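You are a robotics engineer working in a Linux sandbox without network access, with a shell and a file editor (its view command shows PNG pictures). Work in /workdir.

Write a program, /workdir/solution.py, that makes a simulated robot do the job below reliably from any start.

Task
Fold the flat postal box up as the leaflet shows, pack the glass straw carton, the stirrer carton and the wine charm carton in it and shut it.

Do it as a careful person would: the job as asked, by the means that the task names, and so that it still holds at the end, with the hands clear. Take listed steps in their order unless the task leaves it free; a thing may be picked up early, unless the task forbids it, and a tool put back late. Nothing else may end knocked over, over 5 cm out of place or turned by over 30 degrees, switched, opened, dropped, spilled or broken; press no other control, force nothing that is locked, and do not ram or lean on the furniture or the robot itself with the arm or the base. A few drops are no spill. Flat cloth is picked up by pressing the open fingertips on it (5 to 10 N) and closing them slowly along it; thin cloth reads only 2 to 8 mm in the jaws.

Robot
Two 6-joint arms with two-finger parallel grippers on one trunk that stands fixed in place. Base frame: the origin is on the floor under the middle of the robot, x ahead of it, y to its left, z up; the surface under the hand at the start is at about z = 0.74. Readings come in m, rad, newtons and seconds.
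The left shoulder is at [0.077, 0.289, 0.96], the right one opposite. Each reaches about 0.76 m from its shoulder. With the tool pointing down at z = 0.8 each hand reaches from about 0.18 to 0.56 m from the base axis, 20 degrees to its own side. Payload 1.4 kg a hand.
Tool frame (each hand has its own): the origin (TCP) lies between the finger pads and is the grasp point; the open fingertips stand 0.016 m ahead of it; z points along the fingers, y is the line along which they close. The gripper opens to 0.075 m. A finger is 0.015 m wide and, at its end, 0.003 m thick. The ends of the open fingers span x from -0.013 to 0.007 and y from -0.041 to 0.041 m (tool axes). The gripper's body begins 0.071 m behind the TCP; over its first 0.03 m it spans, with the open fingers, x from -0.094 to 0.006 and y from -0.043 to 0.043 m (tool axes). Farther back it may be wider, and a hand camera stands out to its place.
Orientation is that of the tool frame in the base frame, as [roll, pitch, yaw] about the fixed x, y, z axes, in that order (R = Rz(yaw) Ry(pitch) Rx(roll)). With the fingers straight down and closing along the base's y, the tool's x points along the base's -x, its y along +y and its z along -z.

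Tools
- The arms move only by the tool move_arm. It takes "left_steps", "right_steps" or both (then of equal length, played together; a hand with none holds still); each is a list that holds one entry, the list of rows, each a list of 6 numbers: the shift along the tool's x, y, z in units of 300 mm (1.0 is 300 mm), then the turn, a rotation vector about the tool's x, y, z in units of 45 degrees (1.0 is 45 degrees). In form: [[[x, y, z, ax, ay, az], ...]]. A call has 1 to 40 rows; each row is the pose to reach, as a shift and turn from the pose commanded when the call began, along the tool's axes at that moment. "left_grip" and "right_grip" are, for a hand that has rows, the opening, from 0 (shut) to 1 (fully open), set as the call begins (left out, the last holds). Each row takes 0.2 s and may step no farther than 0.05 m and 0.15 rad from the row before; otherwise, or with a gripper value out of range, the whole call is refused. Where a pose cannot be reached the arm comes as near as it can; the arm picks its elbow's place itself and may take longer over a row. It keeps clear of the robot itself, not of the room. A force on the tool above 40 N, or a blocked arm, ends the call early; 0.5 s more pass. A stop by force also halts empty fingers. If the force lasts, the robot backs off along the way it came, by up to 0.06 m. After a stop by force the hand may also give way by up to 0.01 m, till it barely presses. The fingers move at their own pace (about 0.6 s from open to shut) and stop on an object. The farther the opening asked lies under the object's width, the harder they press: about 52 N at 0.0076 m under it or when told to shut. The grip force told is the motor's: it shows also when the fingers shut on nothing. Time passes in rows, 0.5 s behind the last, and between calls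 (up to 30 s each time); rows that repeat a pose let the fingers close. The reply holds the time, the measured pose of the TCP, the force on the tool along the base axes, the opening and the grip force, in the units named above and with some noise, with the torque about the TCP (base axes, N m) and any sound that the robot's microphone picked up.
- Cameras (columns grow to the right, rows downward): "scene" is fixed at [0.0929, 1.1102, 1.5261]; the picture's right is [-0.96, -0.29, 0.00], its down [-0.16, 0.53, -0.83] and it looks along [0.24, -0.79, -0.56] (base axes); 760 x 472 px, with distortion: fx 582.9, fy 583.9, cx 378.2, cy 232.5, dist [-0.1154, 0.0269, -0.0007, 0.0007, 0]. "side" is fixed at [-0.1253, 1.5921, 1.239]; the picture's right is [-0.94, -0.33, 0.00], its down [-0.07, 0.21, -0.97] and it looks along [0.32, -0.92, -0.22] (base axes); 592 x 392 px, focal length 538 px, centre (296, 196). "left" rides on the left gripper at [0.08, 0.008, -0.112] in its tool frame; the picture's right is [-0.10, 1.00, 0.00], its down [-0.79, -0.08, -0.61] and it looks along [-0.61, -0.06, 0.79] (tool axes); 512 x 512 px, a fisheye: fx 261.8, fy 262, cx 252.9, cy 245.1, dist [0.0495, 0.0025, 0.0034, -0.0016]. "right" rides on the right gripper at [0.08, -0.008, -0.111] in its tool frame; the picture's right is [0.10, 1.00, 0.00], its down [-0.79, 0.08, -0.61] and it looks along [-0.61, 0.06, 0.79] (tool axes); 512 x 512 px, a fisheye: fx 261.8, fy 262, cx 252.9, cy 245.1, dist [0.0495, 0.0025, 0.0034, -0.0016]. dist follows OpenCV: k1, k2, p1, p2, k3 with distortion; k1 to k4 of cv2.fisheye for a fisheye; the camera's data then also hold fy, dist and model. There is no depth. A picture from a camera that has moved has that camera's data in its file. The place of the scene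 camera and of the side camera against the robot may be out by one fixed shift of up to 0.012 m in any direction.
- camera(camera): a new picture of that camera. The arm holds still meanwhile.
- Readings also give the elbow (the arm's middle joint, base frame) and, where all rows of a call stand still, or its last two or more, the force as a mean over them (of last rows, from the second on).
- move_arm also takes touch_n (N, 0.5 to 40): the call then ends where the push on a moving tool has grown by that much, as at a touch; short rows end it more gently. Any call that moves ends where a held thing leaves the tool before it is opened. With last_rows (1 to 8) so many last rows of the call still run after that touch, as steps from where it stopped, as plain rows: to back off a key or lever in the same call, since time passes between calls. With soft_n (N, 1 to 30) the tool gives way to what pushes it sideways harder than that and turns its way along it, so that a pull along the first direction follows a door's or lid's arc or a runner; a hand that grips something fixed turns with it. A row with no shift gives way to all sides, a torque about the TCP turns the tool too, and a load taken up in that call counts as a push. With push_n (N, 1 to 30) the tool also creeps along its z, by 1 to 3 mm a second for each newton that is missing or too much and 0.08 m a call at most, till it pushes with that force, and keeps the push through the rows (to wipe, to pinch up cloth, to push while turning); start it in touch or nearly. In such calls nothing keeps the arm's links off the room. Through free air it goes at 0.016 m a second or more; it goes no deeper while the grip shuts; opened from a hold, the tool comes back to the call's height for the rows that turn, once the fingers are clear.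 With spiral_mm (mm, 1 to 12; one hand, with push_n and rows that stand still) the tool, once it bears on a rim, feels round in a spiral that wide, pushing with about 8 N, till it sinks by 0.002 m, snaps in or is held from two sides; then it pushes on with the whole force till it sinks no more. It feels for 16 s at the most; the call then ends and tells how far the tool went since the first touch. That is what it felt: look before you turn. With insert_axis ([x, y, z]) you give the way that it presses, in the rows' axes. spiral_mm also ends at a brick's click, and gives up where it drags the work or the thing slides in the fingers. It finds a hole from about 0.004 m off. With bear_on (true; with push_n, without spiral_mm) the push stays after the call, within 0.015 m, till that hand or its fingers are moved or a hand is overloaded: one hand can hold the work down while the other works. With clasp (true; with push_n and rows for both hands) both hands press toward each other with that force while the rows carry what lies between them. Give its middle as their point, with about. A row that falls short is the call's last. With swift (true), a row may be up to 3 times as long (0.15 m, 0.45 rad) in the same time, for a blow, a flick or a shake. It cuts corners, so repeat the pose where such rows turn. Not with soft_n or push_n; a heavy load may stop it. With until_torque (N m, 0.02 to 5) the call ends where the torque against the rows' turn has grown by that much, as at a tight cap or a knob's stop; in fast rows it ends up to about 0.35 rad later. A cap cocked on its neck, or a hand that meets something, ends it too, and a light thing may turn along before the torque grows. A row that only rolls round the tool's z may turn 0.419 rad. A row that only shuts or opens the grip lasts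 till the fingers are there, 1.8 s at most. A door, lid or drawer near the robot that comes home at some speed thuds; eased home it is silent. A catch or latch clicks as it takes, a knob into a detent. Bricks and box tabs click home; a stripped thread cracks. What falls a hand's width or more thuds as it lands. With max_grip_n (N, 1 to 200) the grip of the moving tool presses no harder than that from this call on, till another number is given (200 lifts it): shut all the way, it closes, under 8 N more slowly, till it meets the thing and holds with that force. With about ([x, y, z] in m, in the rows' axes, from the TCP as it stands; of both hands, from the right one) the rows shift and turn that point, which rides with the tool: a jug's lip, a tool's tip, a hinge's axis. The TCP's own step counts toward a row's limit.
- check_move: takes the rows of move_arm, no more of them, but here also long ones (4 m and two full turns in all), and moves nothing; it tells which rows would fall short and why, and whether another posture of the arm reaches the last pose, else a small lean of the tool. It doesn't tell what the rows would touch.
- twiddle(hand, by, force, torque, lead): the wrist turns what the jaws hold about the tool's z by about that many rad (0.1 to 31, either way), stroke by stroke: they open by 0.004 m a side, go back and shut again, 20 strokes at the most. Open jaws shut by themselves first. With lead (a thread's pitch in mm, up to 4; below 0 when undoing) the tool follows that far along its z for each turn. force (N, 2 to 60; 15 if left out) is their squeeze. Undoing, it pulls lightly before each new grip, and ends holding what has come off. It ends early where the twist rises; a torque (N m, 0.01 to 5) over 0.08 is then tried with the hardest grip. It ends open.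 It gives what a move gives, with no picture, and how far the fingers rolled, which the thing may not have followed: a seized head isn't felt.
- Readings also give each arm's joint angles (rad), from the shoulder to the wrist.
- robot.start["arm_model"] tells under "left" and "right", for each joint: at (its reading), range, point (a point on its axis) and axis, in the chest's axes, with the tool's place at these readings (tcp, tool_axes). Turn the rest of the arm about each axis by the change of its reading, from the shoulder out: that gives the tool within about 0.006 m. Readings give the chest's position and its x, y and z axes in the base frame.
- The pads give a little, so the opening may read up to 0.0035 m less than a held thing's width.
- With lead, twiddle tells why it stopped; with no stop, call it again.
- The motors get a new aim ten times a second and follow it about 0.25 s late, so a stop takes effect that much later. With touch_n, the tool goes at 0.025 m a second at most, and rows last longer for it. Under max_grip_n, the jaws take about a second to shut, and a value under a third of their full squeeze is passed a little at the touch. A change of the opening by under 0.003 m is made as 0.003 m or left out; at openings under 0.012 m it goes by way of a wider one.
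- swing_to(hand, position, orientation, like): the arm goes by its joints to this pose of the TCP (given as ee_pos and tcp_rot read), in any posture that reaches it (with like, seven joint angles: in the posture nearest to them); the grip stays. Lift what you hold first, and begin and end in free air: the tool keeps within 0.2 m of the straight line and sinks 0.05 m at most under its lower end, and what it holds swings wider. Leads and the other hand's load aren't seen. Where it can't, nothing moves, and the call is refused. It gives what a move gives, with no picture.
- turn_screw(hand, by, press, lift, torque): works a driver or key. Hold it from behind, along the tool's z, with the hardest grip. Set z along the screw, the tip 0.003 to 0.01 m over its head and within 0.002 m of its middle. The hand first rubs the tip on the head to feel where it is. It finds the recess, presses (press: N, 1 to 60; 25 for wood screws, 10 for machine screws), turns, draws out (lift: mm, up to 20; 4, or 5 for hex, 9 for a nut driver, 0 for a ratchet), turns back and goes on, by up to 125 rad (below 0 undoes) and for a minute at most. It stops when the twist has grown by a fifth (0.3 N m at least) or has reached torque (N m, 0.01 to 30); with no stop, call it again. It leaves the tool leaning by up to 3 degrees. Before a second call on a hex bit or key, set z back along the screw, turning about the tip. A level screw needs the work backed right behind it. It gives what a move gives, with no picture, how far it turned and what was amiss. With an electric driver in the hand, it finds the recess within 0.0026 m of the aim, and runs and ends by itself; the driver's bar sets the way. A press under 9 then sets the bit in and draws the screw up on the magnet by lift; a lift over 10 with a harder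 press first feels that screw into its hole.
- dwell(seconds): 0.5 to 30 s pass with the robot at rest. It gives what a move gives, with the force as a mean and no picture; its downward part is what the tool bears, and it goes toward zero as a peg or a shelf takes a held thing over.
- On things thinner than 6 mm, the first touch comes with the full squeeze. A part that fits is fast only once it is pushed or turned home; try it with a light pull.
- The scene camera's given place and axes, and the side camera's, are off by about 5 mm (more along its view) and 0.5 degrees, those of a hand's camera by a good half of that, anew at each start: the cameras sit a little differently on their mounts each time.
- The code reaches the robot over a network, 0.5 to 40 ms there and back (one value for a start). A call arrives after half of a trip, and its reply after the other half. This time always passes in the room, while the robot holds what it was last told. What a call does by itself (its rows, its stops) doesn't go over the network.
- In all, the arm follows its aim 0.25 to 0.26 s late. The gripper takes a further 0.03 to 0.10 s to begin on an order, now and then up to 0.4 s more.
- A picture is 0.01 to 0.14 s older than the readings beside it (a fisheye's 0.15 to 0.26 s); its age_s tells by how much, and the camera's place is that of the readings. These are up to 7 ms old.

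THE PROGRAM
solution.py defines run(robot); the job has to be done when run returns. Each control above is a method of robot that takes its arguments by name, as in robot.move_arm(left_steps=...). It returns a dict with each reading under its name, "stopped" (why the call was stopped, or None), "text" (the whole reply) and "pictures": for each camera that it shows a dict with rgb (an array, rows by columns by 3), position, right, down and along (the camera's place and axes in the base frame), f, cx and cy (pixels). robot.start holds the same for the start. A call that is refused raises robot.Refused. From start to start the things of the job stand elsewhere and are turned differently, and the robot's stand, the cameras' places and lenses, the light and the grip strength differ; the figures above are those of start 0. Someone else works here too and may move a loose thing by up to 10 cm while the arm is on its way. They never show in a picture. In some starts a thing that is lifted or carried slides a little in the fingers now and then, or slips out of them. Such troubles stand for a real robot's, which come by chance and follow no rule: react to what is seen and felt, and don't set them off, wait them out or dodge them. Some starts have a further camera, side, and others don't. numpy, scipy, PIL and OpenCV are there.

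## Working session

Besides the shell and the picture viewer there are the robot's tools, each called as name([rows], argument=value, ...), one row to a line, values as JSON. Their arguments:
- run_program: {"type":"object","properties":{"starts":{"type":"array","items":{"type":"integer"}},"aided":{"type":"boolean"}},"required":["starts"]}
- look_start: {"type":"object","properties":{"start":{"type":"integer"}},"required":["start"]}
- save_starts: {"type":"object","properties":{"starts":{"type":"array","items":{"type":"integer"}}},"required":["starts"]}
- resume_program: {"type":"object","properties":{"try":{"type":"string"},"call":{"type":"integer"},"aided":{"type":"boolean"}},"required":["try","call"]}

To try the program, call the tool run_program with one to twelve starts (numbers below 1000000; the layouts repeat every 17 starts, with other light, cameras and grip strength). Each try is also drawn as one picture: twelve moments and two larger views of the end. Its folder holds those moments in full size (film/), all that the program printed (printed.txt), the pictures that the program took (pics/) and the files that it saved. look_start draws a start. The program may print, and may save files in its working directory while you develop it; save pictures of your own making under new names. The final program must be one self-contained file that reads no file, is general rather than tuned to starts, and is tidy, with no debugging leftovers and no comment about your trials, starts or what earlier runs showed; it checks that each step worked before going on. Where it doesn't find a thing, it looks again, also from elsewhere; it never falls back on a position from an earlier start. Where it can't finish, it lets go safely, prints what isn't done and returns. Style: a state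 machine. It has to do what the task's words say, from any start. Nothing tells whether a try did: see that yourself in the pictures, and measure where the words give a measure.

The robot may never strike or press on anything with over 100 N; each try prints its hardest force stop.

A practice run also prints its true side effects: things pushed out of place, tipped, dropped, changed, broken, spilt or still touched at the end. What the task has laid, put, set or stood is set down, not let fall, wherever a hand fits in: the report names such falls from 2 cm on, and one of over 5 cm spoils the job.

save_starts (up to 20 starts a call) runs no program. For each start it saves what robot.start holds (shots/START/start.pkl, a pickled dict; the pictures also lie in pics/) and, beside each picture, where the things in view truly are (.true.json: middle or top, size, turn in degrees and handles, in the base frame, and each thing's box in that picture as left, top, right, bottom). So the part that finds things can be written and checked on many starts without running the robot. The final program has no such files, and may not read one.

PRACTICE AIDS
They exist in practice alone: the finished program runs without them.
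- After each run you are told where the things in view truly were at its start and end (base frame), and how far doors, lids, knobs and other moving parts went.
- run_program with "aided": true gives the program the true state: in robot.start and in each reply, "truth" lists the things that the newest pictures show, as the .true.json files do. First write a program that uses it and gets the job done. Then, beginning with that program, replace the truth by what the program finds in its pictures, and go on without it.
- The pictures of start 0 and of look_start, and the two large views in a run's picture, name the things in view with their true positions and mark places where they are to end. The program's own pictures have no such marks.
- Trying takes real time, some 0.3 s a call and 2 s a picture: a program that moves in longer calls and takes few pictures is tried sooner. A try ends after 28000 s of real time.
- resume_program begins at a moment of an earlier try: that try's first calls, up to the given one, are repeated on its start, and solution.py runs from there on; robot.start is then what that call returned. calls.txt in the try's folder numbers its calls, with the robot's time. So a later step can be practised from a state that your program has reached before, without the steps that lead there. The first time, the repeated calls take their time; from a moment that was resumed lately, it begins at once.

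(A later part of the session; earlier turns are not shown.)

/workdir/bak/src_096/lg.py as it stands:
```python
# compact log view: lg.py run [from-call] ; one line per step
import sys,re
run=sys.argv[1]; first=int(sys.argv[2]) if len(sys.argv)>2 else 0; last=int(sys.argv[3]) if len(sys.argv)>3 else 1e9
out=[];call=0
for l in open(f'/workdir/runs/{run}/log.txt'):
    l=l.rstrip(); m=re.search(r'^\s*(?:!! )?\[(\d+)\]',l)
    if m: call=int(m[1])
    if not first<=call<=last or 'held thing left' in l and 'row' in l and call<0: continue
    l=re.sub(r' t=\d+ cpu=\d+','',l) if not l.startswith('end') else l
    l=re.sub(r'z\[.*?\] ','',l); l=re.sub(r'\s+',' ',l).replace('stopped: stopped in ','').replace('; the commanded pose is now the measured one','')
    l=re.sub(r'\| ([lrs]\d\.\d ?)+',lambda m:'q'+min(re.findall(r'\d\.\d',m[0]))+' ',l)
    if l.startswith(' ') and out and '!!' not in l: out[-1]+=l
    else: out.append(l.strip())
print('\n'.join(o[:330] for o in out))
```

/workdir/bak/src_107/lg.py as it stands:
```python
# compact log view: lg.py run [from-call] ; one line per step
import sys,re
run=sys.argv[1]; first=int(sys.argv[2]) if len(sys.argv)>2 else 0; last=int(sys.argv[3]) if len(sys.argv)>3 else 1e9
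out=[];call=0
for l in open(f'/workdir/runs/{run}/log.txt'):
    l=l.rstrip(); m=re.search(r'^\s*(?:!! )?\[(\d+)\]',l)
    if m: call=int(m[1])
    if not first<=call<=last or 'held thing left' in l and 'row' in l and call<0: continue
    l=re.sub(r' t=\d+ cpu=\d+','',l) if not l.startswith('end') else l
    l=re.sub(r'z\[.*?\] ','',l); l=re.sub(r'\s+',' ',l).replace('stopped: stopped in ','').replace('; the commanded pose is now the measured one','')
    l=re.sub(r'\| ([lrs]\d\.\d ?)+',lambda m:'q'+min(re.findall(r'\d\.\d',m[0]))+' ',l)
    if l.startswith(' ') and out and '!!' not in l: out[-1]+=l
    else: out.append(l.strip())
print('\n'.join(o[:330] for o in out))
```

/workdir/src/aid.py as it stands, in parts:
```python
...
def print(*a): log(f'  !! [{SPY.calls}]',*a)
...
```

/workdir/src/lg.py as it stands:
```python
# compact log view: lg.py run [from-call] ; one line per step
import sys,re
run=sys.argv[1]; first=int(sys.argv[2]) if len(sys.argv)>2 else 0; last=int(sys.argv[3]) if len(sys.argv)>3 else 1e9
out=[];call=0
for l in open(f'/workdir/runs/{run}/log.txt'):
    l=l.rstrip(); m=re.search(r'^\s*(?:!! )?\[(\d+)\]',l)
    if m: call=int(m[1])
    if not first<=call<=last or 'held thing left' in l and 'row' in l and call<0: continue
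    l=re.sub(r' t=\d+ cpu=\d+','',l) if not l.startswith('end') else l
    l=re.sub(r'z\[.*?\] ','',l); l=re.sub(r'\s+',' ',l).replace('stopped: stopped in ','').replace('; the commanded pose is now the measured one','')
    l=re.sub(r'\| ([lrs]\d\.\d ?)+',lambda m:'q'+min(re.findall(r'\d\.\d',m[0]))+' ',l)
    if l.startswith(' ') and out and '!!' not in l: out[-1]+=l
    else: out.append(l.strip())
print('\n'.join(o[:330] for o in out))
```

```bash
cd /workdir; python3 src/lg.py 107_start6 | cut -c1-250; echo; python3 src/lg.py 107_start4 | cut -c1-250
```

```text
[8] search True l0.7 s0.6 r0.3 err -3 -0 0.6 [41] calibrate True 13 l1.1 l1.0 l1.0 l0.9 l0.9 r0.9 r0.8 r0.7 l0.7 r0.7 r0.6 s0.6 r0.3 err -3 1 -0.0
[41] lifting side_r plan 2.0 l at [ 0.41 0.25 46.69] -> ^14 | side_r 2/2 q0.8 err -1 0 -0.4
[61] lifting side_r plan 2.0 l at [ 0.41 0.26 46.44] -> ^26 | side_r 8/9 q0.7 err -2 1 -0.4
[83] lifting side_r plan 2.0 l at [ 0.41 0.26 46.44] -> ^33 | side_r 14/13 q0.6 err -2 1 -0.2
[105] lifting side_r plan 2.0 l at [ 0.4 0.27 46.33] -> ^36 | side_r 16/15 q0.6 err -1 0 -0.5
[127] lifting side_r plan 2.0 l at [ 0.4 0.28 45.82] -> ^37 | side_r 16/16 q0.6 err -1 -0 -0.4
[149] folding side_r [180] row 3 (right hand): the arm was blocked (hand on something outside); the commanded pose is now the
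!! [180] In state fold_sides: stopped in row 3 (right hand): the arm was blocked (hand on something outside).
[191] folding side_r plan 1.7 r at [ 0.39 0.28 45.28] plan 1.7 r at [ 0.37 0.31 40.19] -> ^158 ^-8 ^-8 | side_r 92/91 ear_rf -36/-34 ear_rb -37/-36 q0.4 err -3 1 -0.4
[230] lifting side_l plan 2.0 l at [ 0.37 0.31 40.1 ] -> ^17 | side_l 4/2 q0.9 err -3 0 -0.1
[252] lifting side_l plan 2.0 l at [ 0.37 0.31 39.77] -> ^26 | side_l 9/9 q0.8 err -2 -0 -0.4
[274] lifting side_l plan 2.0 l at [ 0.37 0.31 39.8 ] -> ^31 | side_l 12/12 q0.8 err -2 0 -0.2
[296] lifting side_l [308] row 1 (left hand): the force on the tool passed its limit at 40 N (the readings are from after the
!! [308] In state fold_sides: stopped in row 1 (left hand): the force on the tool passed its limit at 40 N (the readings are from after the stop).
[318] lifting side_l plan 2.0 l at [ 0.37 0.31 40.01] plan 2.0 l at [ 0.37 0.31 40.11] -> ^39 | side_l 14/14 q0.8 err -3 0 -0.3
[342] lifting side_l [348] row 2 (left hand): the force on the tool passed its limit at 40 N (the readings are from after the
!! [348] In state fold_sides: stopped in row 2 (left hand): the force on the tool passed its limit at 40 N (the readings are from after the stop).
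[358] folding side_l plan 2.0 l at [ 0.38 0.3 40.17] plan 1.4 l at [ 0.38 0.3 40.33] -> ^150 ^0 ^0 | side_l 88/89 ear_lf -17/-16 ear_lb -17/-16 q0.8 err -1 -0 0.0
[411] bending ear_lf
[411] sliding the box -> ^89 | side_l 88/88 q1.0 err -2 -1 -0.1 plan 1.4 l at [ 0.38 0.2 81.68] -> ^161 | ear_lf 94/96 q0.9 err -2 0 0.1
[453] bending ear_rf
[453] sliding the box -> ^89 | side_l 87/88 q0.6 err -3 0 -0.1 plan 0.9 l at [ 0.43 0.22 58.31] -> ^94 | ear_rf 54/55 q0.7 err -1 -1 -0.1
[493] bending ear_rf
[493] sliding the box -> ^88 | side_l 86/87 q0.7 err -2 0 -0.1 plan 1.2 l at [ 0.41 0.19 81.62] -> ^161 | ear_rf 94/96 q0.8 err -2 -0 -0.1
[534] bending ear_lb plan 1.8 l at [ 0.41 0.19 81.34] -> ^160 | ear_lb 95/95 q0.9 err -2 -1 -0.2
[558] bending ear_rb plan 0.8 l at [ 0.41 0.19 81.3 ] -> ^115 | ear_rb 68/67 q0.8 err -1 0 -0.5
[581] bending ear_rb plan 1.6 l at [ 0.41 0.2 80.56] -> ^161 | ear_rb 96/96 q0.7 err -2 1 0.1
[604] bending front plan 2.0 l at [ 0.41 0.2 80.73] -> ^37 | front 18/18 q1.2 err -3 1 0.0
[622] rolling the front wall [662] row 3 (right hand): the held thing left the tool [666] row 1 (right hand): the held thing left the tool [686] heard: click, click plan 1.2 r at [ 0.41 0.2 80.96] -> ^91 | front 88/90 q0.8 err -0 2 -0.1
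[696] seating the front wall [710] view 100 left does not fit [713] search True l1.4 l0.6 s0.7 r0.4 l0.3 err -1 0 -0.1 plan 2.0 l at [ 0.41 0.2 80.64] -> ^90 | front 90/90 | err -1 0 -0.1
[713] lifting wing_l [724] row 1 (left hand): the force on the tool passed its limit at 40 N (the readings are from after the
!! [724] In state fold_wings: stopped in row 1 (left hand): the force on the tool passed its limit at 40 N (the readings are from after the stop).
[734] lifting wing_l plan 2.0 l at [ 0.41 0.2 80.65] plan 2.0 l at [ 0.41 0.2 80.38] -> ^30 | wing_l 11/12 q0.7 err -1 -0 0.0
[758] lifting wing_l plan 2.0 l at [ 0.41 0.2 80.65] -> ^38 | wing_l 13/15 q0.8 err -1 -1 -0.1
[779] lifting wing_l plan 2.0 l at [ 0.41 0.2 80.48] -> ^44 | wing_l 20/21 q0.8 err -1 -1 0.0
[801] folding wing_l
[801] sliding the box -> ^92 | side_r 90/92 q0.8 err -2 -2 -0.7 plan 1.9 r at [ 0.54 0.13 158.97] -> ^165 | wing_l 97/98 q0.9 err -2 -1 -0.3
[854] lifting wing_r plan 2.0 l at [ 0.54 0.13 159.3 ] -> ^22 | wing_r 7/7 q0.9 err -2 -3 -1.0
[876] lifting wing_r plan 2.0 l at [ 0.54 0.13 159.39] -> ^41 | wing_r 18/19 q0.9 err -2 -3 -0.8
[899] folding wing_r plan 1.8 l at [ 0.54 0.13 159.38] -> ^168 | wing_r 100/100 q0.8 err -0 -2 -0.6
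[936] raising the back wall
[936] sliding the box -> ^90 | side_l 90/90 q0.8 err -1 -1 -0.6 plan 0.9 l at [ 0.41 0.17 81.83] -> ^77 ^6 | back 33/32 lid -2/-1 q0.8 err -1 -2 0.2
[988] bending flap plan 1.0 l at [ 0.41 0.17 81.77] -> ^135 | flap 85/80 q0.5 err 0 0 -0.2
[1011] packing the glass straw carton [1015] glass s True err [-4. -4. 0.] -1 tilt 0 grip slid [-3.4 0. 0. ] [0. 0. 0.]
[1029] packing the stirrer carton
[1029] sliding the box plan 1.2 r at [ 0.41 0.17 81.32] -> ^90 | side_l 88/89 q0.8 err -1 -0 -0.5 [1051] stirrer True err [-2. -1. 0.] -0 tilt 0 grip slid [0. 0. 0.] [0. 0. 0.]
[1065] packing the wine charm carton [1070] wine ch True err [-1. -2. 0.] 0 tilt 0 grip slid [0. 0. 0.] [0. 0. 0.]
[1086] shutting the lid plan 1.7 r at [ 0.35 0.12 70. ] plan 1.5 l at [ 0.35 0.12 70.4 ] plan 1.6 l at [ 0.36 0.12 70.31] -> ^91 ^95 ^108 | inner 99/89 back 92/88 lid 89/94 flap 74/85 q0.7 err 1 1 -0.2
end [1135] t=2036 cpu=88 side_l=90 back=88 front=90 ear_lb=91 ear_lf=90 top=90 inner=89 side_r=91 lid=94 ear_rb=92 wing_l=97 ear_rf=90 wing_r=99 flap=85

[8] search True l0.6 s1.1 r0.3 err 0 -1 0.3 [41] calibrate True 13 s1.1 l1.1 l1.0 l0.9 r0.9 r0.8 l0.8 l0.7 l0.6 r0.6 r0.5 r0.4 r0.3 err 3 0 -0.1
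[41] lifting side_r plan 2.0 l at [ 0.43 0.23 25.89] -> ^20 | side_r 4/4 q0.5 err 3 1 -0.5
[63] lifting side_r [75] row 1 (left hand): the force on the tool passed its limit at 40 N (the readings are from after the
!! [75] In state fold_sides: stopped in row 1 (left hand): the force on the tool passed its limit at 40 N (the readings are from after the stop).
[85] lifting side_r plan 2.0 l at [ 0.43 0.24 25.59] plan 2.0 l at [ 0.43 0.24 25.58] -> ^33 | side_r 12/13 q0.5 err 2 0 -0.1
[109] lifting side_r plan 2.0 l at [ 0.43 0.25 25.49] -> ^32 | side_r 12/14 q0.5 err 3 -0 -0.3
[131] lifting side_r plan 2.0 l at [ 0.42 0.26 24.95] -> ^38 | side_r 16/17 q0.5 err 3 -1 -0.5
[153] lifting side_r plan 2.0 l at [ 0.42 0.26 24.56] -> ^38 | side_r 16/17 q0.4 err 3 -1 -0.4
[174] folding side_r plan 1.8 r at [ 0.42 0.26 24.37] -> ^160 ^0 ^0 | side_r 90/90 ear_rf -37/-37 ear_rb -37/-37 q0.5 err 4 -0 -0.2
[223] lifting side_l plan 2.0 l at [ 0.42 0.27 24.61] -> ^29 | side_l 12/11 q0.8 err 2 0 0.1
[246] lifting side_l plan 2.0 l at [ 0.42 0.27 24.52] -> ^33 | side_l 14/14 q0.6 err 2 1 -0.2
[268] lifting side_l plan 2.0 l at [ 0.42 0.26 24.54] -> ^40 | side_l 16/16 q0.6 err 1 1 -0.2
[290] lifting side_l plan 2.0 l at [ 0.42 0.26 24.52] -> ^42 | side_l 18/18 q0.6 err 1 1 -0.2
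[312] folding side_l plan 1.4 l at [ 0.42 0.26 24.34] -> ^156 ^0 ^0 | side_l 90/92 ear_lf -27/-28 ear_lb -29/-28 q0.6 err 3 -1 0.3
[362] bending ear_lf
[362] sliding the box -> ^92 | side_l 88/90 q0.8 err 3 -1 0.1 plan 1.5 l at [ 0.41 0.17 81.64] -> ^161 | ear_lf 94/96 q0.7 err 3 -0 0.2
[403] bending ear_rf
[403] sliding the box -> ^91 | side_l 88/89 q0.9 err 4 1 0.3 plan 1.4 r at [ 0.41 0.1 58.63] -> ^115 | ear_rf 65/67 q0.7 err 4 0 0.1
[442] bending ear_rf [448] right hand out of reac: row 10 (row 10: the arm would meet the robot's body; short by 0.011 m and 0.035 rad) [449] right hand out of reac: row 1 (row 1: the arm would meet the robot's body; short by 0.013 m and 0.052 rad) p
[467] bending ear_lb plan 1.8 l at [ 0.41 0.1 58.39] -> ^161 | ear_lb 96/96 q0.7 err 3 1 -0.2
[492] bending ear_rb
[492] sliding the box -> ^91 | side_l 88/89 q0.8 err 2 1 -0.3 plan 1.4 l at [ 0.38 0.14 93.22] -> ^162 | ear_rb 96/96 q0.7 err 4 1 0.2
[533] bending front plan 2.0 r at [ 0.39 0.14 92.43] -> ^37 | front 18/18 q0.8 err 4 2 0.3
[550] rolling the front wall [590] row 2 (right hand): the held thing left the tool [599] heard: click, click plan 1.7 r at [ 0.39 0.15 93.01] -> ^91 | front 88/90 q0.7 err 5 2 -0.0
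[610] seating the front wall plan 2.0 l at [ 0.39 0.15 93.03] -> ^90 | front 90/90 q0.7 err 6 0 0.2
[625] lifting wing_l [629] left hand out of reach: row 13 (row 13: the arm would meet the robot's body; short by 0.006 m and 0.017 rad) [646] left hand out of reach: row 3 (row 3: the arm would meet the robot's body; short by 0.01 m and 0.035 rad) [6
[660] lifting wing_l [661] left hand out of reach: row 4 (row 4: the arm would meet the robot's body; short by 0.009 m and 0.122 rad)
!! [661] In state fold_wings: an arm fell short of its way.
[665] lifting wing_l [671] left hand out of reach: row 13 (row 13: the arm would meet the robot's body; short by 0.005 m and 0.017 rad) [687] left hand out of reach: row 3 (row 3: the arm would meet the robot's body; short by 0.009 m and 0.035 rad) [
[701] lifting wing_l [702] left hand out of reach: row 4 (row 4: the arm would meet the robot's body; short by 0.006 m and 0.087 rad) [703] left hand out of reach: row 1 (row 1: the arm would meet the robot's body; short by 0.008 m and 0.087 rad) [70
[743] lifting wing_l [744] left hand out of reach: row 18 (row 18: the arm would meet the robot's body; short by 0.006 m and 0.122 rad)
!! [744] In state fold_wings: an arm fell short of its way.
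[748] lifting wing_l [761] left hand out of reach: row 3 (row 3: the arm would meet the robot's body; short by 0.005 m and 0.017 rad) [762] left hand out of reach: row 1 (row 1: the arm would meet the robot's body; short by 0.007 m and 0.035 rad) [76
[775] folding wing_l
[775] sliding the box -> ^92 | side_r 94/92 q0.6 err 3 1 -0.2 plan 1.7 r at [ 0.54 0.13 158.12] -> ^166 | wing_l 97/98 q0.7 err 4 1 0.1
[828] lifting wing_r plan 2.0 l at [ 0.54 0.13 158.47] -> ^21 | wing_r 5/7 q0.9 err 3 -1 -0.5
[850] lifting wing_r plan 2.0 l at [ 0.54 0.12 158.48] -> ^31 | wing_r 10/12 q0.8 err 3 -2 -0.5
[873] lifting wing_r plan 2.0 l at [ 0.54 0.12 158.87] -> ^40 | ear_lf 97/90 wing_r 14/16 q0.8 err 3 -2 -0.8
[895] lifting wing_r plan 2.0 l at [ 0.54 0.12 159.4 ] -> ^38 | ear_lf 97/90 wing_r 14/17 q0.8 err 3 -3 -1.2
[916] lifting wing_r plan 2.0 l at [ 0.54 0.12 160.15] -> ^40 | ear_lf 98/90 wing_r 14/17 q0.8 err 3 -3 -1.3
[937] lifting wing_r plan 2.0 l at [ 0.54 0.11 160.89] -> ^41 | ear_lf 98/90 front 97/90 inner 100/92 wing_r 16/18 q0.8 err 2 -3 -1.4
[958] folding wing_r plan 1.9 l at [ 0.54 0.11 161.41] -> ^163 | ear_lf 99/90 front 97/90 inner 101/92 wing_r 95/96 q0.5 err 6 -4 -1.0
[994] raising the back wall
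[994] sliding the box -> ^90 | side_l 88/89 ear_lf 97/90 inner 100/92 q0.6 err 3 0 -0.2 slipped 1032 [1042] view 140 left does not fit [1045] search True r0.5 l0.9 l0.4 r0.4 l0.3 err 3 -1 0.2 plan 0.8 l at [ 0.41 0.15 82.71] -> ^48 ^2 | ear_lf 97/90 
[1045] raising the back wall [1076] view 145 left does not fit [1079] search True r0.8 l1.0 r1.0 err 3 1 0.3 [1082] view 148 left does not fit [1085] search True r0.9 err 3 0 0.3 [1088] view 151 left does not fit [1091] search True s0.5 r0.9 err 3 1 
[1097] bending flap plan 1.0 l at [ 0.41 0.14 78.72] -> ^135 | inner 107/92 flap 84/80 q0.3 err 5 1 0.1
[1120] packing the glass straw carton [1124] glass s True err [4. 2. 0.] 0 tilt 0 grip slid [-6.5 0. 0. ] [0. 0. 0.]
[1138] packing the stirrer carton [1142] stirrer True err [4. 2. 0.] 0 tilt 0 grip slid [-3. 0. 0.] [0. 0. 0.]
[1156] packing the wine charm carton [1160] wine ch True err [4. 2. 0.] 1 tilt 0 grip slid [-3.1 0. 0. ] [0. 0. 0.] [1174] stirrer does not show
[1179] shutting the lid [1188] view 172 left does not fit [1191] search True r1.2 r1.2 r1.1 r1.2 r1.1 r1.3 r0.9 r1.2 r1.2 err 6 1 0.6 plan 0.4 r at [ 0.41 0.14 78.62] plan 1.1 r at [ 0.41 0.14 78.44] plan 1.3 r at [ 0.41 0.14 78.35] plan 1.5 l at [ 0
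end [1228] t=2056 cpu=114 inner=92 top=87 front=90 ear_lf=90 ear_rf=90 side_l=90 side_r=91 back=88 ear_lb=92 ear_rb=92 lid=93 wing_l=98 flap=87 wing_r=92
```

```bash
cd /workdir/src; cat d4_scene.py d_room.py; cat ld.py v25.py
```

```text
# ======================================================================== the cartons

LYING_SPREAD = np.array([0.02, 0.02, 0.002, 0.002, 0.002, 0.3])
HELD_SPREAD = np.array([0.006, 0.002, 0.004, 0.01, 0.05, 0.01])
Sighting = namedtuple('Sighting', 'merit pose size')
Load = namedtuple('Load', 'carton grip balls')


def silhouette(size, eye):
    """Points on the outline of a block that stands on the origin, as it is seen from `eye`."""
    facing = np.array([-1, 1])[:, None] * (eye - size * UP / 2) > size / 2
    points = []
    for axis, a, b in product(range(3), (0, 1), (0, 1)):
        first, second = (axis + 1) % 3, (axis + 2) % 3
        if facing[a, first] != facing[b, second]:
            shares = np.linspace(-0.42, 0.42, int(size[axis] / 0.01) + 3)
            points += [np.roll([share, a - 0.5, b - 0.5], axis) for share in shares]
    return (np.array(points) + UP / 2) * size


def unhidden(view, points, panels):
    """Which of the points neither an arm nor a panel hides."""
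    rays = points - view.eye
    before_panels = cast(view.eye, unit(rays)[None], panels[None])[0][0] > norm(rays) - 0.008
    return before_panels & view.shows(shrunk(view.open, 2), view.project(points))


class Carton:
    """A carton is known by its hue. Its frame lies under its middle, with x along it.

    `slot` is its place in the box, and `berth` its pose in the box's frame once it has been packed.
    """

    def __init__(self, name, size, hues, slot):
        self.name, self.size, self.hues, self.slot = name, np.array(size), hues, slot
        self.pose, self.berth = None, None

    def top(self, carton_pose):
        """Points all over its upper face."""
        return apply(carton_pose, np.mgrid[-0.45:0.45:12j, -0.35:0.35:4j, 1:2].reshape(3, -1).T * self.size)

    def gaps(self, points):
        local = apply(inverse(self.pose), points) - UP * self.size / 2
        return norm(np.maximum(np.abs(local) - self.size / 2, 0))

    def patches(self, view):
        """The patches of the carton's hue, closed over its print and its highlights."""
        hue, strength = view.colours(0.5)
        faint = view.open & (view.shade > 2.9) & (strength > 0.11) & ((hue - self.hues[0]) % 360 < np.ptp(self.hues))
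        mask = ndimage.binary_propagation(shrunk(faint & (strength > 0.2), 1), mask=shrunk(faint, 1))
        mask = joined(patches(shrunk(grown(mask, 4), 3), 60), mask)
        return [ndimage.binary_fill_holes(patch) for patch in patches(shrunk(grown(mask, 16), 16), 60)[:3]]

    def shows_at(self, carton_pose, view, panels):
        """Whether a view has the carton's hue on most of what it would show of it at that pose."""
        points = self.top(carton_pose)
        pixels = view.project(points)[unhidden(view, points, panels)]
        return len(pixels) > 12 and view.shows(joined(self.patches(view), view.open), pixels).mean() > 0.6

    @staticmethod
    def fitted(view, patch, size, guess, spread, panels):
        """The pose near the guess at which a block's outline runs round the patch. The box's panels may hide it."""
        inside, outside = (cv2.distanceTransform(np.uint8(mask), cv2.DIST_L2, 5) for mask in (patch, ~patch))
        distances, step = blur(outside - inside, 1), np.zeros(6)
        for window in (20, 10, 6, 4, 3, 2, 2):
            poses = np.array([guess @ nudge((step + change) * spread) for change in 0.04 * np.eye(7, 6, -1)])
            points = apply(poses, silhouette(size, apply(inverse(poses[0]), view.eye)))
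            seen, misses = unhidden(view, points[0], panels), sample(distances, view.project(points))
            slopes, weights = (misses[1:] - misses[0]) / 0.04, seen / (1 + (misses[0] / window) ** 2) ** 2
            step -= np.linalg.solve((slopes * weights) @ slopes.T + np.eye(6), (slopes * weights) @ misses[0] + step)
        hits = seen & (np.abs(misses[0]) < 2.5)
        return Sighting(hits.mean() - 0.5 * (seen & ~hits).mean(), guess @ nudge(step * spread), size)

    def sightings(self, view, panels):
        """How the carton might lie to show as it does: on its broad face, or on its narrow one."""
        length, (height, width) = self.size[0], sorted(self.size[1:])
        for patch, size in product(self.patches(view), np.array([[length, width, height], [length, height, width]])):
            spots = view.on_level(np.argwhere(patch)[:, ::-1], TABLE + 0.003 + 0.7 * size[2])
            middle, (first, second), turn = cv2.minAreaRect(np.float32(spots[:, :2] * 1000))
            guess = pose(np.r_[middle, 3] / 1000 + UP * TABLE, about(UP, turn + 90 * (first < second)))
            guesses = [guess] if max(first, second) > 400 * length else []
            if self.pose is not None and norm(self.pose[:2, 3] - guess[:2, 3]) < 0.04:
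                guesses.append(on_table(place_of(self.pose)) @ pose(UP * 0.003))
            for guess in guesses:
                sighting = self.fitted(view, patch, size, guess, LYING_SPREAD, panels)
                yield sighting._replace(merit=sighting.merit - 0.15 * (size[2] > height) - norm(view.eye - guess[:3, 3]) / 5)


# ======================================================================== all that is known

class Scene:
    """The arms, the box, the cartons and the room round them, as far as they have been seen."""

    def __init__(self, start):
        self.arms = {hand: Arm(hand, start) for hand in SIDE}
        self.tracker, self.carried = Tracker(self.arms), None
        self.cartons = [Carton('glass straw carton', (0.125, 0.04, 0.019), (155, 210), (0.007, 0)),
                        Carton('stirrer carton', (0.115, 0.034, 0.018), (-90, -36), (0.003, -0.05)),
                        Carton('wine charm carton', (0.075, 0.045, 0.02), (-32, 25), (0.003, 0.054))]
        self.furniture = self.room = Room(TALLEST, (0, 0.2))

    @property
    def box(self):
        return on_table(self.tracker.belief.state[PLACE])

    @property
    def angles(self):
        return angles_in(self.tracker.belief.state)

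    @property
    def panels(self):
        return poses_in(self.tracker.belief.state)

    def find(self, carton, views, least_merit=0.35):
        """Place a carton where the best of the views shows it; returns whether any does."""
        sightings = [sighting for view in views for sighting in carton.sightings(view, self.panels)]
        merit, found, size = max(sightings, key=lambda sighting: sighting.merit, default=(0, None, None))
        if merit < least_merit:
            return False
        place = place_of(found)
        if carton.pose is not None and carton.pose[:3, 0] @ found[:3, 0] < 0:
            place[2] += 180
        carton.pose, carton.size = on_table(place) @ pose(UP * 0.004), size
        self.note_cartons()
        return True

    def in_box(self, carton):
        if carton.pose is None or self.angles['front'] < 80:
            return False
        return (np.abs(apply(inverse(self.box), carton.pose[:3, 3])[:2]) < [0.06, 0.09]).all()

    def furnish(self, views):
        self.furniture = Room.carved([view for view in views if view.arm])
        middles = [carton.pose[:3, 3] for carton in self.cartons if carton.pose is not None]
        if middles:
            self.furniture = self.furniture.with_tray(np.mean(middles, 0))
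        self.note_cartons()

    def others(self, carton):
        """The other cartons whose places are known; those that are packed go along with the box."""
        for other in self.cartons:
            if other.berth is not None:
                other.pose = self.box @ other.berth
        return [other for other in self.cartons if other is not carton and other.pose is not None]

    def note_cartons(self):
        lying = self.others(self.carried and self.carried.carton)
        self.room = self.furniture.with_cartons([carton for carton in lying if not self.in_box(carton)])

    def bed(self, carton):
        """The height at which a carton comes to lie in its slot: on the floor, or on one that has fallen there."""
        outline = apply(self.box, carton.top(pose([*carton.slot, -0.01])))
        return CARD + max([other.size[2] for other in self.others(carton) if other.gaps(outline).min() < 0.008], default=0)

    def pick_up(self, carton, grip):
        balls = np.array(list(product((-0.4, 0, 0.4), (-0.3, 0.3), [0.5]))) * carton.size
        self.carried = Load(carton, grip, apply(inverse(grip.tool), balls))
        self.note_cartons()

    def see_grip(self, view):
        """Correct the grip for how far the carried carton has slid lengthwise in the jaws."""
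        carton, grip, _ = self.carried
        guess = view.arm.tool @ inverse(grip.tool)
        sightings = [carton.fitted(view, patch, carton.size, guess, HELD_SPREAD, self.panels) for patch in carton.patches(view)]
        best = max(sightings, key=lambda sighting: sighting.merit, default=None)
        if best and best.merit > 0.3:
            slid = (inverse(guess) @ best.pose)[0, 3]
            self.pick_up(carton, grip.shifted(-X * slid * (abs(slid) > 0.003)))


# ======================================================================== what stands round the box

CELL, CORNER = 0.01, np.array([-0.1, -0.8, TABLE])
CELLS = CORNER + (np.moveaxis(np.indices((110, 170, 32)), 0, -1) + 0.5) * CELL
COLUMNS, LEVELS = CELLS[:, :, 0], CELLS[0, 0, :, 2] - TABLE
BODY = (CELLS[..., 0] < 0.165) & (np.abs(CELLS[..., 1]) < 0.515) & (np.abs(CELLS[..., 2] - 0.862) < 0.048)
TALLEST = np.where(COLUMNS[..., 0] > 0.58, 0.25, 0.05)      # only the leaflet, at the back, stands upright


class Room:
    """How far each place over the table is from the robot's body and from the things on the table."""

    def __init__(self, heights, edge):
        """`heights` tells how high each column is filled; the table's near edge is x = edge[0] * y + edge[1]."""
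        self.heights, self.edge = heights, edge
        self.distances = (ndimage.distance_transform_edt((LEVELS > heights[..., None]) & ~BODY) - 0.5) * CELL

    @classmethod
    def carved(cls, views):
        """The room that is left when all is cut away through which some view shows the table or the flat blank."""
        levels, heights = np.r_[0, LEVELS[2::2]], np.full(COLUMNS.shape[:2], np.inf)
        points = np.float32(COLUMNS[:, :, None] * [1, 1, 0] + np.multiply.outer(TABLE + levels, UP))
        for view in views:
            free = view.shows(view.table, view.project(points))
            heights = np.minimum(heights, np.where(free, levels, np.inf).min(-1))
        bare, (x, y, _) = heights == 0, np.moveaxis(COLUMNS, -1, 0)
        rows = np.flatnonzero(bare.any(0) & (np.abs(y[0] - 0.1) < 0.5))
        if len(rows) < 20:
            raise Trouble('too little of the table is to be seen')
        edge = siegelslopes(x[bare.argmax(0)[rows], 0] - CELL, y[0, rows])[:2]
        heights = np.minimum(heights, TALLEST) * (x > np.polyval(edge, y))
        return cls(ndimage.grey_opening(heights, 4), edge)

    def with_tray(self, middle):
        """The pictures do not show how low the tray is, but the cartons that lie on it do."""
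        on_tray = norm(COLUMNS[..., :2] - middle[:2]) < 0.17
        return Room(np.where(on_tray, np.minimum(self.heights, 0.027), self.heights), self.edge)

    def with_cartons(self, cartons):
        heights = self.heights
        for carton in cartons:
            under = (np.abs(apply(inverse(carton.pose), COLUMNS)) < carton.size / 2 + 0.005)[..., :2].all(-1)
            heights = np.maximum(heights, under * (carton.size[2] + 0.007))
        return Room(heights, self.edge)

    def gaps(self, points):
        index = np.clip(((points - CORNER) / CELL).astype(int), 0, np.array(self.distances.shape) - 1)
        overhead = np.maximum(points[..., 2] - TABLE - LEVELS[-1], 0)
        return self.distances[index[..., 0], index[..., 1], index[..., 2]] + overhead

    def behind_edge(self, points):
        return points[..., 0] - np.polyval(self.edge, points[..., 1])
# offline: load the whole dev solution and revive a snapshot
import pickle,sys,time,os,glob
os.chdir('/tmp')
for _f in 'a_geometry b_arm c_box d1_camera d2_edges d3_tracker d_room d4_scene e_motion f_planner g_steps e2_eyes h_job truth'.split(): exec(open(f'/workdir/src/{_f}.py').read())
np.set_printoptions(precision=3,suppress=True,linewidth=200)
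_t=open('/workdir/src/aid.py').read(); exec(_t[_t.index('def revive'):_t.index('def spy_on')])
class Dummy:
    def __init__(s,run): s.start=pickle.load(open('/workdir/shots/0/start.pkl','rb'))
def snaps(run): return pickle.load(open(f'/workdir/runs/{run}/snaps.pkl','rb'))
def job_at(run,call):
    job=Job(Dummy(run)); k=snaps(run)[call]
    old=vars(revive(k['scene'])); job.scene.arms.update(old.pop('arms')); t=old.pop('tracker'); vars(job.scene).update(old)
    job.tracker.belief=Belief(*t['belief']); job.tracker.usual_quality.update(t['usual']); job.snap=k
    return job
def room_picture(scene,T=None,k=5):
    h=scene.room.heights; im=cv2.applyColorMap(np.uint8(np.clip(h/0.2,0,1)**0.5*255),cv2.COLORMAP_VIRIDIS)
    im=cv2.resize(im[::-1,::-1],None,fx=k,fy=k,interpolation=cv2.INTER_NEAREST)
    px=lambda p:tuple(np.int32([(170-(p[1]+0.8)/CELL)*k,(110-(p[0]+0.1)/CELL)*k]))
    for p,M in zip(PANELS.values(),scene.panels):
        Q=apply(M,np.c_[p.outline,np.zeros(len(p.outline))]); cv2.polylines(im,[np.array([px(q) for q in Q])],True,(255,255,255))
    cv2.line(im,px([np.polyval(scene.room.edge,-0.7),-0.7]),px([np.polyval(scene.room.edge,0.8),0.8]),(0,0,255))
    for n,t in (T or {}).items():
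        if 'size' in t and 'yaw' in t and 'postal' not in n:
            c=np.array([[-1,-1,0],[1,-1,0],[1,1,0],[-1,1,0]])*np.array(t['size'])/2@about(UP,t['yaw']).T+t['centre']
            cv2.polylines(im,[np.array([px(q) for q in c])],True,(0,128,255))
    return im
def grid(T,cols,name='a'):
    T=list(T)
    while len(T)%cols: T.append(T[0]*0)
    cv2.imwrite(f'/workdir/v/{name}.png',np.vstack([np.hstack(T[i:i+cols]) for i in range(0,len(T),cols)]))
exec(open('/workdir/src/rp.py').read())
T=[]
for run,first in (('101_start9',1019),('101_start11',885),('101_start5',894)):
    out=[]
    def on(kind,a,sc,cur,r):
        if kind=='follow':
            v=a[0]; tr=sc.tracker
            ed,_=tr.edges(v,tr.belief.state,tr.twists(v,tr.belief.state))
            s=ed.score(); print(run,cur[3]['call'],v.name,r,'q %.2f'%(s.sum()/(ed.weight.sum()+20)),'amount %.0f'%ed.weight.sum(),list(tr.doubts),'usual %.2f'%tr.usual_quality[v.name])
            out.append(v)
    sc=replay(run,on,first)
    for v in out[1:3]:
        ed=Edges(v,sc.panels[None]); T.append(cv2.resize(drawn(v,ed,ed.score()+1e-6*(ed.weight>0)),(640,640),interpolation=cv2.INTER_AREA))
grid(T,3)
```

```bash
cd /workdir/src; cat d1_camera.py; ls ../runs/107_start12/pics | tail -40 | head -20
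```

```text
# ======================================================================== pictures

LENS = np.array([0.08, 0, -0.112])
CARD_TINT, GREY_TINT = np.array([[0.22, 0.4], [0.05, 0.15]])
SCALES = (1, 2, 4)


def sample(image, pixels):
    """The image's values at pixels (..., 2); 0 outside it."""
    flat = pixels.reshape(-1, 2).astype(np.float32)
    values = cv2.remap(image, np.resize(flat, (len(flat) // 500 + 1, 500, 2)), None, cv2.INTER_LINEAR)
    return values.reshape(-1, *image.shape[2:])[:len(flat)].reshape(pixels.shape[:-1] + image.shape[2:])


def blur(image, sigma):
    return cv2.GaussianBlur(image.astype(np.float32), (0, 0), sigma)


def shrunk(mask, pixels):
    return cv2.erode(np.uint8(mask), cv2.getStructuringElement(cv2.MORPH_ELLIPSE, (2 * pixels + 1,) * 2)) > 0


def grown(mask, pixels):
    return ~shrunk(~mask, pixels)


def patches(mask, least_area):
    """The connected parts of a mask, the largest first."""
    _, labels, sizes, _ = cv2.connectedComponentsWithStats(np.uint8(mask))
    areas = sizes[1:, cv2.CC_STAT_AREA]
    return [labels == number + 1 for number in np.argsort(-areas)[:np.count_nonzero(areas >= least_area)]]


def joined(masks, like):
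    return np.any([np.zeros_like(like), *masks], 0)


class View:
    """A picture, the pose of its camera, and what its pixels show.

    `shade` is the logarithm of brightness. `tint` holds the logarithms of red over green and of green over blue,
    freed of the camera's cast.
    """

    def __init__(self, name, picture, arms):
        self.name, self.arm = name, copy(arms.get(name))
        self.given = pose(picture['position'], frame(np.array(picture['along']), np.array(picture['right'])))
        self.pose = self.arm.camera_correction(self.arm.faults) @ self.given if self.arm else self.given
        self.focus = np.array([picture['f'], picture.get('fy', picture['f'])])
        self.centre = np.array([picture['cx'], picture['cy']])
        k = picture.get('dist', np.zeros(5))
        if picture.get('model') == 'fisheye':
            self.angles = np.linspace(0, 1.6, 200)
            self.radii = self.angles * np.polyval([*k[::-1], 1], self.angles ** 2)
        else:
            self.angles = np.linspace(0, 0.9, 200)
            self.radii = np.tan(self.angles) * np.polyval([k[4], k[1], k[0], 1], np.tan(self.angles) ** 2)
        self.rgb = picture['rgb'].astype(np.float32) + 4
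        self.open = ~self.covered(arms.values()) & grown(blur(self.rgb.max(2), 2) > 22, 1)
        self.shade, self.tint = np.log(self.rgb.mean(2)), -np.diff(np.log(blur(self.rgb, 0.8)))
        spots = self.project(np.mgrid[0.25:0.6:30j, -0.05:0.45:30j, TABLE:TABLE:1j].reshape(3, -1).T)
        spots = spots[self.shows(self.open, spots)]
        if len(spots):
            self.tint -= np.float32(np.median(sample(self.tint, spots), 0) - CARD_TINT)

    def moved_to(self, camera_pose):
        """The same picture, as if it had been taken from there."""
        view = copy(self)
        view.pose, view.slopes = camera_pose, self.slopes
        return view

    @property
    def eye(self):
        return self.pose[:3, 3]

    def project(self, points):
        local = (points - self.eye) @ self.pose[:3, :3]
        aside = norm(local[..., :2]) + 1e-9
        radius = np.interp(np.arctan2(aside, local[..., 2]), self.angles, self.radii)
        return local[..., :2] * (radius / aside)[..., None] * self.focus + self.centre

    def rays(self, pixels):
        aside = (pixels - self.centre) / self.focus
        radius = norm(aside)[..., None] + 1e-9
        angle = np.interp(radius, self.radii, self.angles)
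        return np.concatenate([aside / radius * np.sin(angle), np.cos(angle)], -1) @ self.pose[:3, :3].T

    def on_level(self, pixels, height):
        rays = self.rays(pixels)
        return self.eye + rays * (height - self.eye[2]) / np.minimum(rays[..., 2:], -0.01)

    @staticmethod
    def shows(mask, pixels):
        return sample(np.uint8(mask), pixels) > 0

    def covered(self, arms):
        """The pixels that the arms hide."""
        height, width = self.rgb.shape[:2]
        balls = np.vstack([arm.true_balls for arm in arms]) - self.eye
        radii = np.tile(RADII + np.interp(RADII, [0.002, 0.012, 0.019], [0, 0.006, 0]), len(arms))
        radii += 0.002 + 0.025 * norm(balls)
        far = norm(balls) > radii + 0.005
        rays = self.rays(np.stack(np.meshgrid(np.arange(1.5, width, 4), np.arange(1.5, height, 4)), -1))
        inside = (rays @ unit(balls[far]).T - np.sqrt(1 - (radii / norm(balls))[far] ** 2)).max(-1)
        return cv2.resize(inside, (width, height)) > 0

    @cached_property
    def brown(self):
        """The pixels that show card or wood."""
        red, yellow = np.moveaxis(blur(self.tint, 1), -1, 0)
        return self.open & (red + yellow > 0.33) & (red > 0.04) & (yellow > 0.15) & (yellow < red + 0.32)

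    def colours(self, sigma):
        """The hue and the strength of the pixels' colours."""
        colour = blur(self.tint, sigma) - GREY_TINT
        return azimuth(np.moveaxis(colour, -1, 0)), norm(colour)

    @cached_property
    def table(self):
        """The pixels that surely show the table or card, and not the floor, which is yellower."""
        hue, _ = self.colours(3)
        mask = shrunk(self.brown & (blur(self.tint.sum(2), 1.5) > 0.47) & (hue < 61), 1)
        pixels = np.stack(np.meshgrid(*map(np.arange, mask.shape[::-1])), -1)
        return joined(patches(mask, 4000), mask) & (self.rays(pixels)[..., 2] < -0.3)

    @cached_property
    def slopes(self):
        """Slopes of shade, redness and depth of colour; curvatures of shade at three scales; and where they hold."""
        valid = shrunk(grown(self.brown, 2), 3) & self.open
        planes = np.dstack([self.shade, self.tint[..., 0], self.tint.sum(2)])
        filled = blur(planes * valid[..., None], 4) / (blur(valid, 4)[..., None] + 1e-6)
        shade, red, depth = np.moveaxis(np.where(valid[..., None], planes, filled), -1, 0)

        def derivative(plane, sigma, dx, dy):
            return cv2.Sobel(blur(plane, sigma), -1, dx, dy, ksize=1 if dx * dy == 0 else 3) * (
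                sigma ** (dx + dy) / (4 if dx * dy else 1 if dx + dy == 2 else 2))

        first = [derivative(plane, sigma, *order) for plane, sigma in ((shade, 1), (red, 1.8), (depth, 1.3))
                 for order in ((1, 0), (0, 1))]
        second = [derivative(shade, sigma, *order) for sigma in SCALES for order in ((2, 0), (1, 1), (0, 2))]
        return cv2.merge(first + second + [np.float32(shrunk(valid, 2))])

    @cached_property
    def cardness(self):
        """From -1 on wood to 1 on card, which is less red than the wood near it, or of a deeper colour in shade."""
        def local(plane, mask, sigma):
            return ndimage.uniform_filter(plane * mask, sigma) / (ndimage.uniform_filter(np.float32(mask), sigma) + 1e-4)

        brown = self.brown & (self.colours(3)[0] < 62)
        red, depth = local(self.tint[..., 0], brown, 7), local(self.tint.sum(2), brown, 5)
        paler = local(red - 0.3 * depth, brown & (depth < 0.8), 220) - (red - 0.3 * depth)
        values = np.clip(np.maximum(paler / 0.015, (depth - 0.8) / 0.1), -1, 1)
        return np.float32(np.where(brown, values, -0.5 * self.open))
947_right.json
947_right.png
950_right.json
950_right.png
955_right.json
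955_right.png
958_left.json
958_left.png
962_scene.json
962_scene.png
963_left.json
963_left.png
964_right.json
964_right.png
967_right.json
967_right.png
971_right.json
971_right.png
974_left.json
974_left.png
```

```bash
cd /workdir/runs/107_start12/pics; python3 - <<'P'
import cv2,glob,numpy as np
F=[f for f in sorted(glob.glob('*.png')) if 883<=int(f.split('_')[0])<=910]; print(F)
I=[cv2.resize(cv2.imread(f),(512,512)) for f in F if any(f.startswith(p) for p in('886','894','899','900','907','910'))]
while len(I)<6: I.append(I[0]*0)
cv2.imwrite('/workdir/v/a.png',np.vstack([np.hstack(I[:3]),np.hstack(I[3:6])]))
P
```

```text
['888_left.png', '892_left.png', '896_right.png', '903_right.png', '910_right.png']
```

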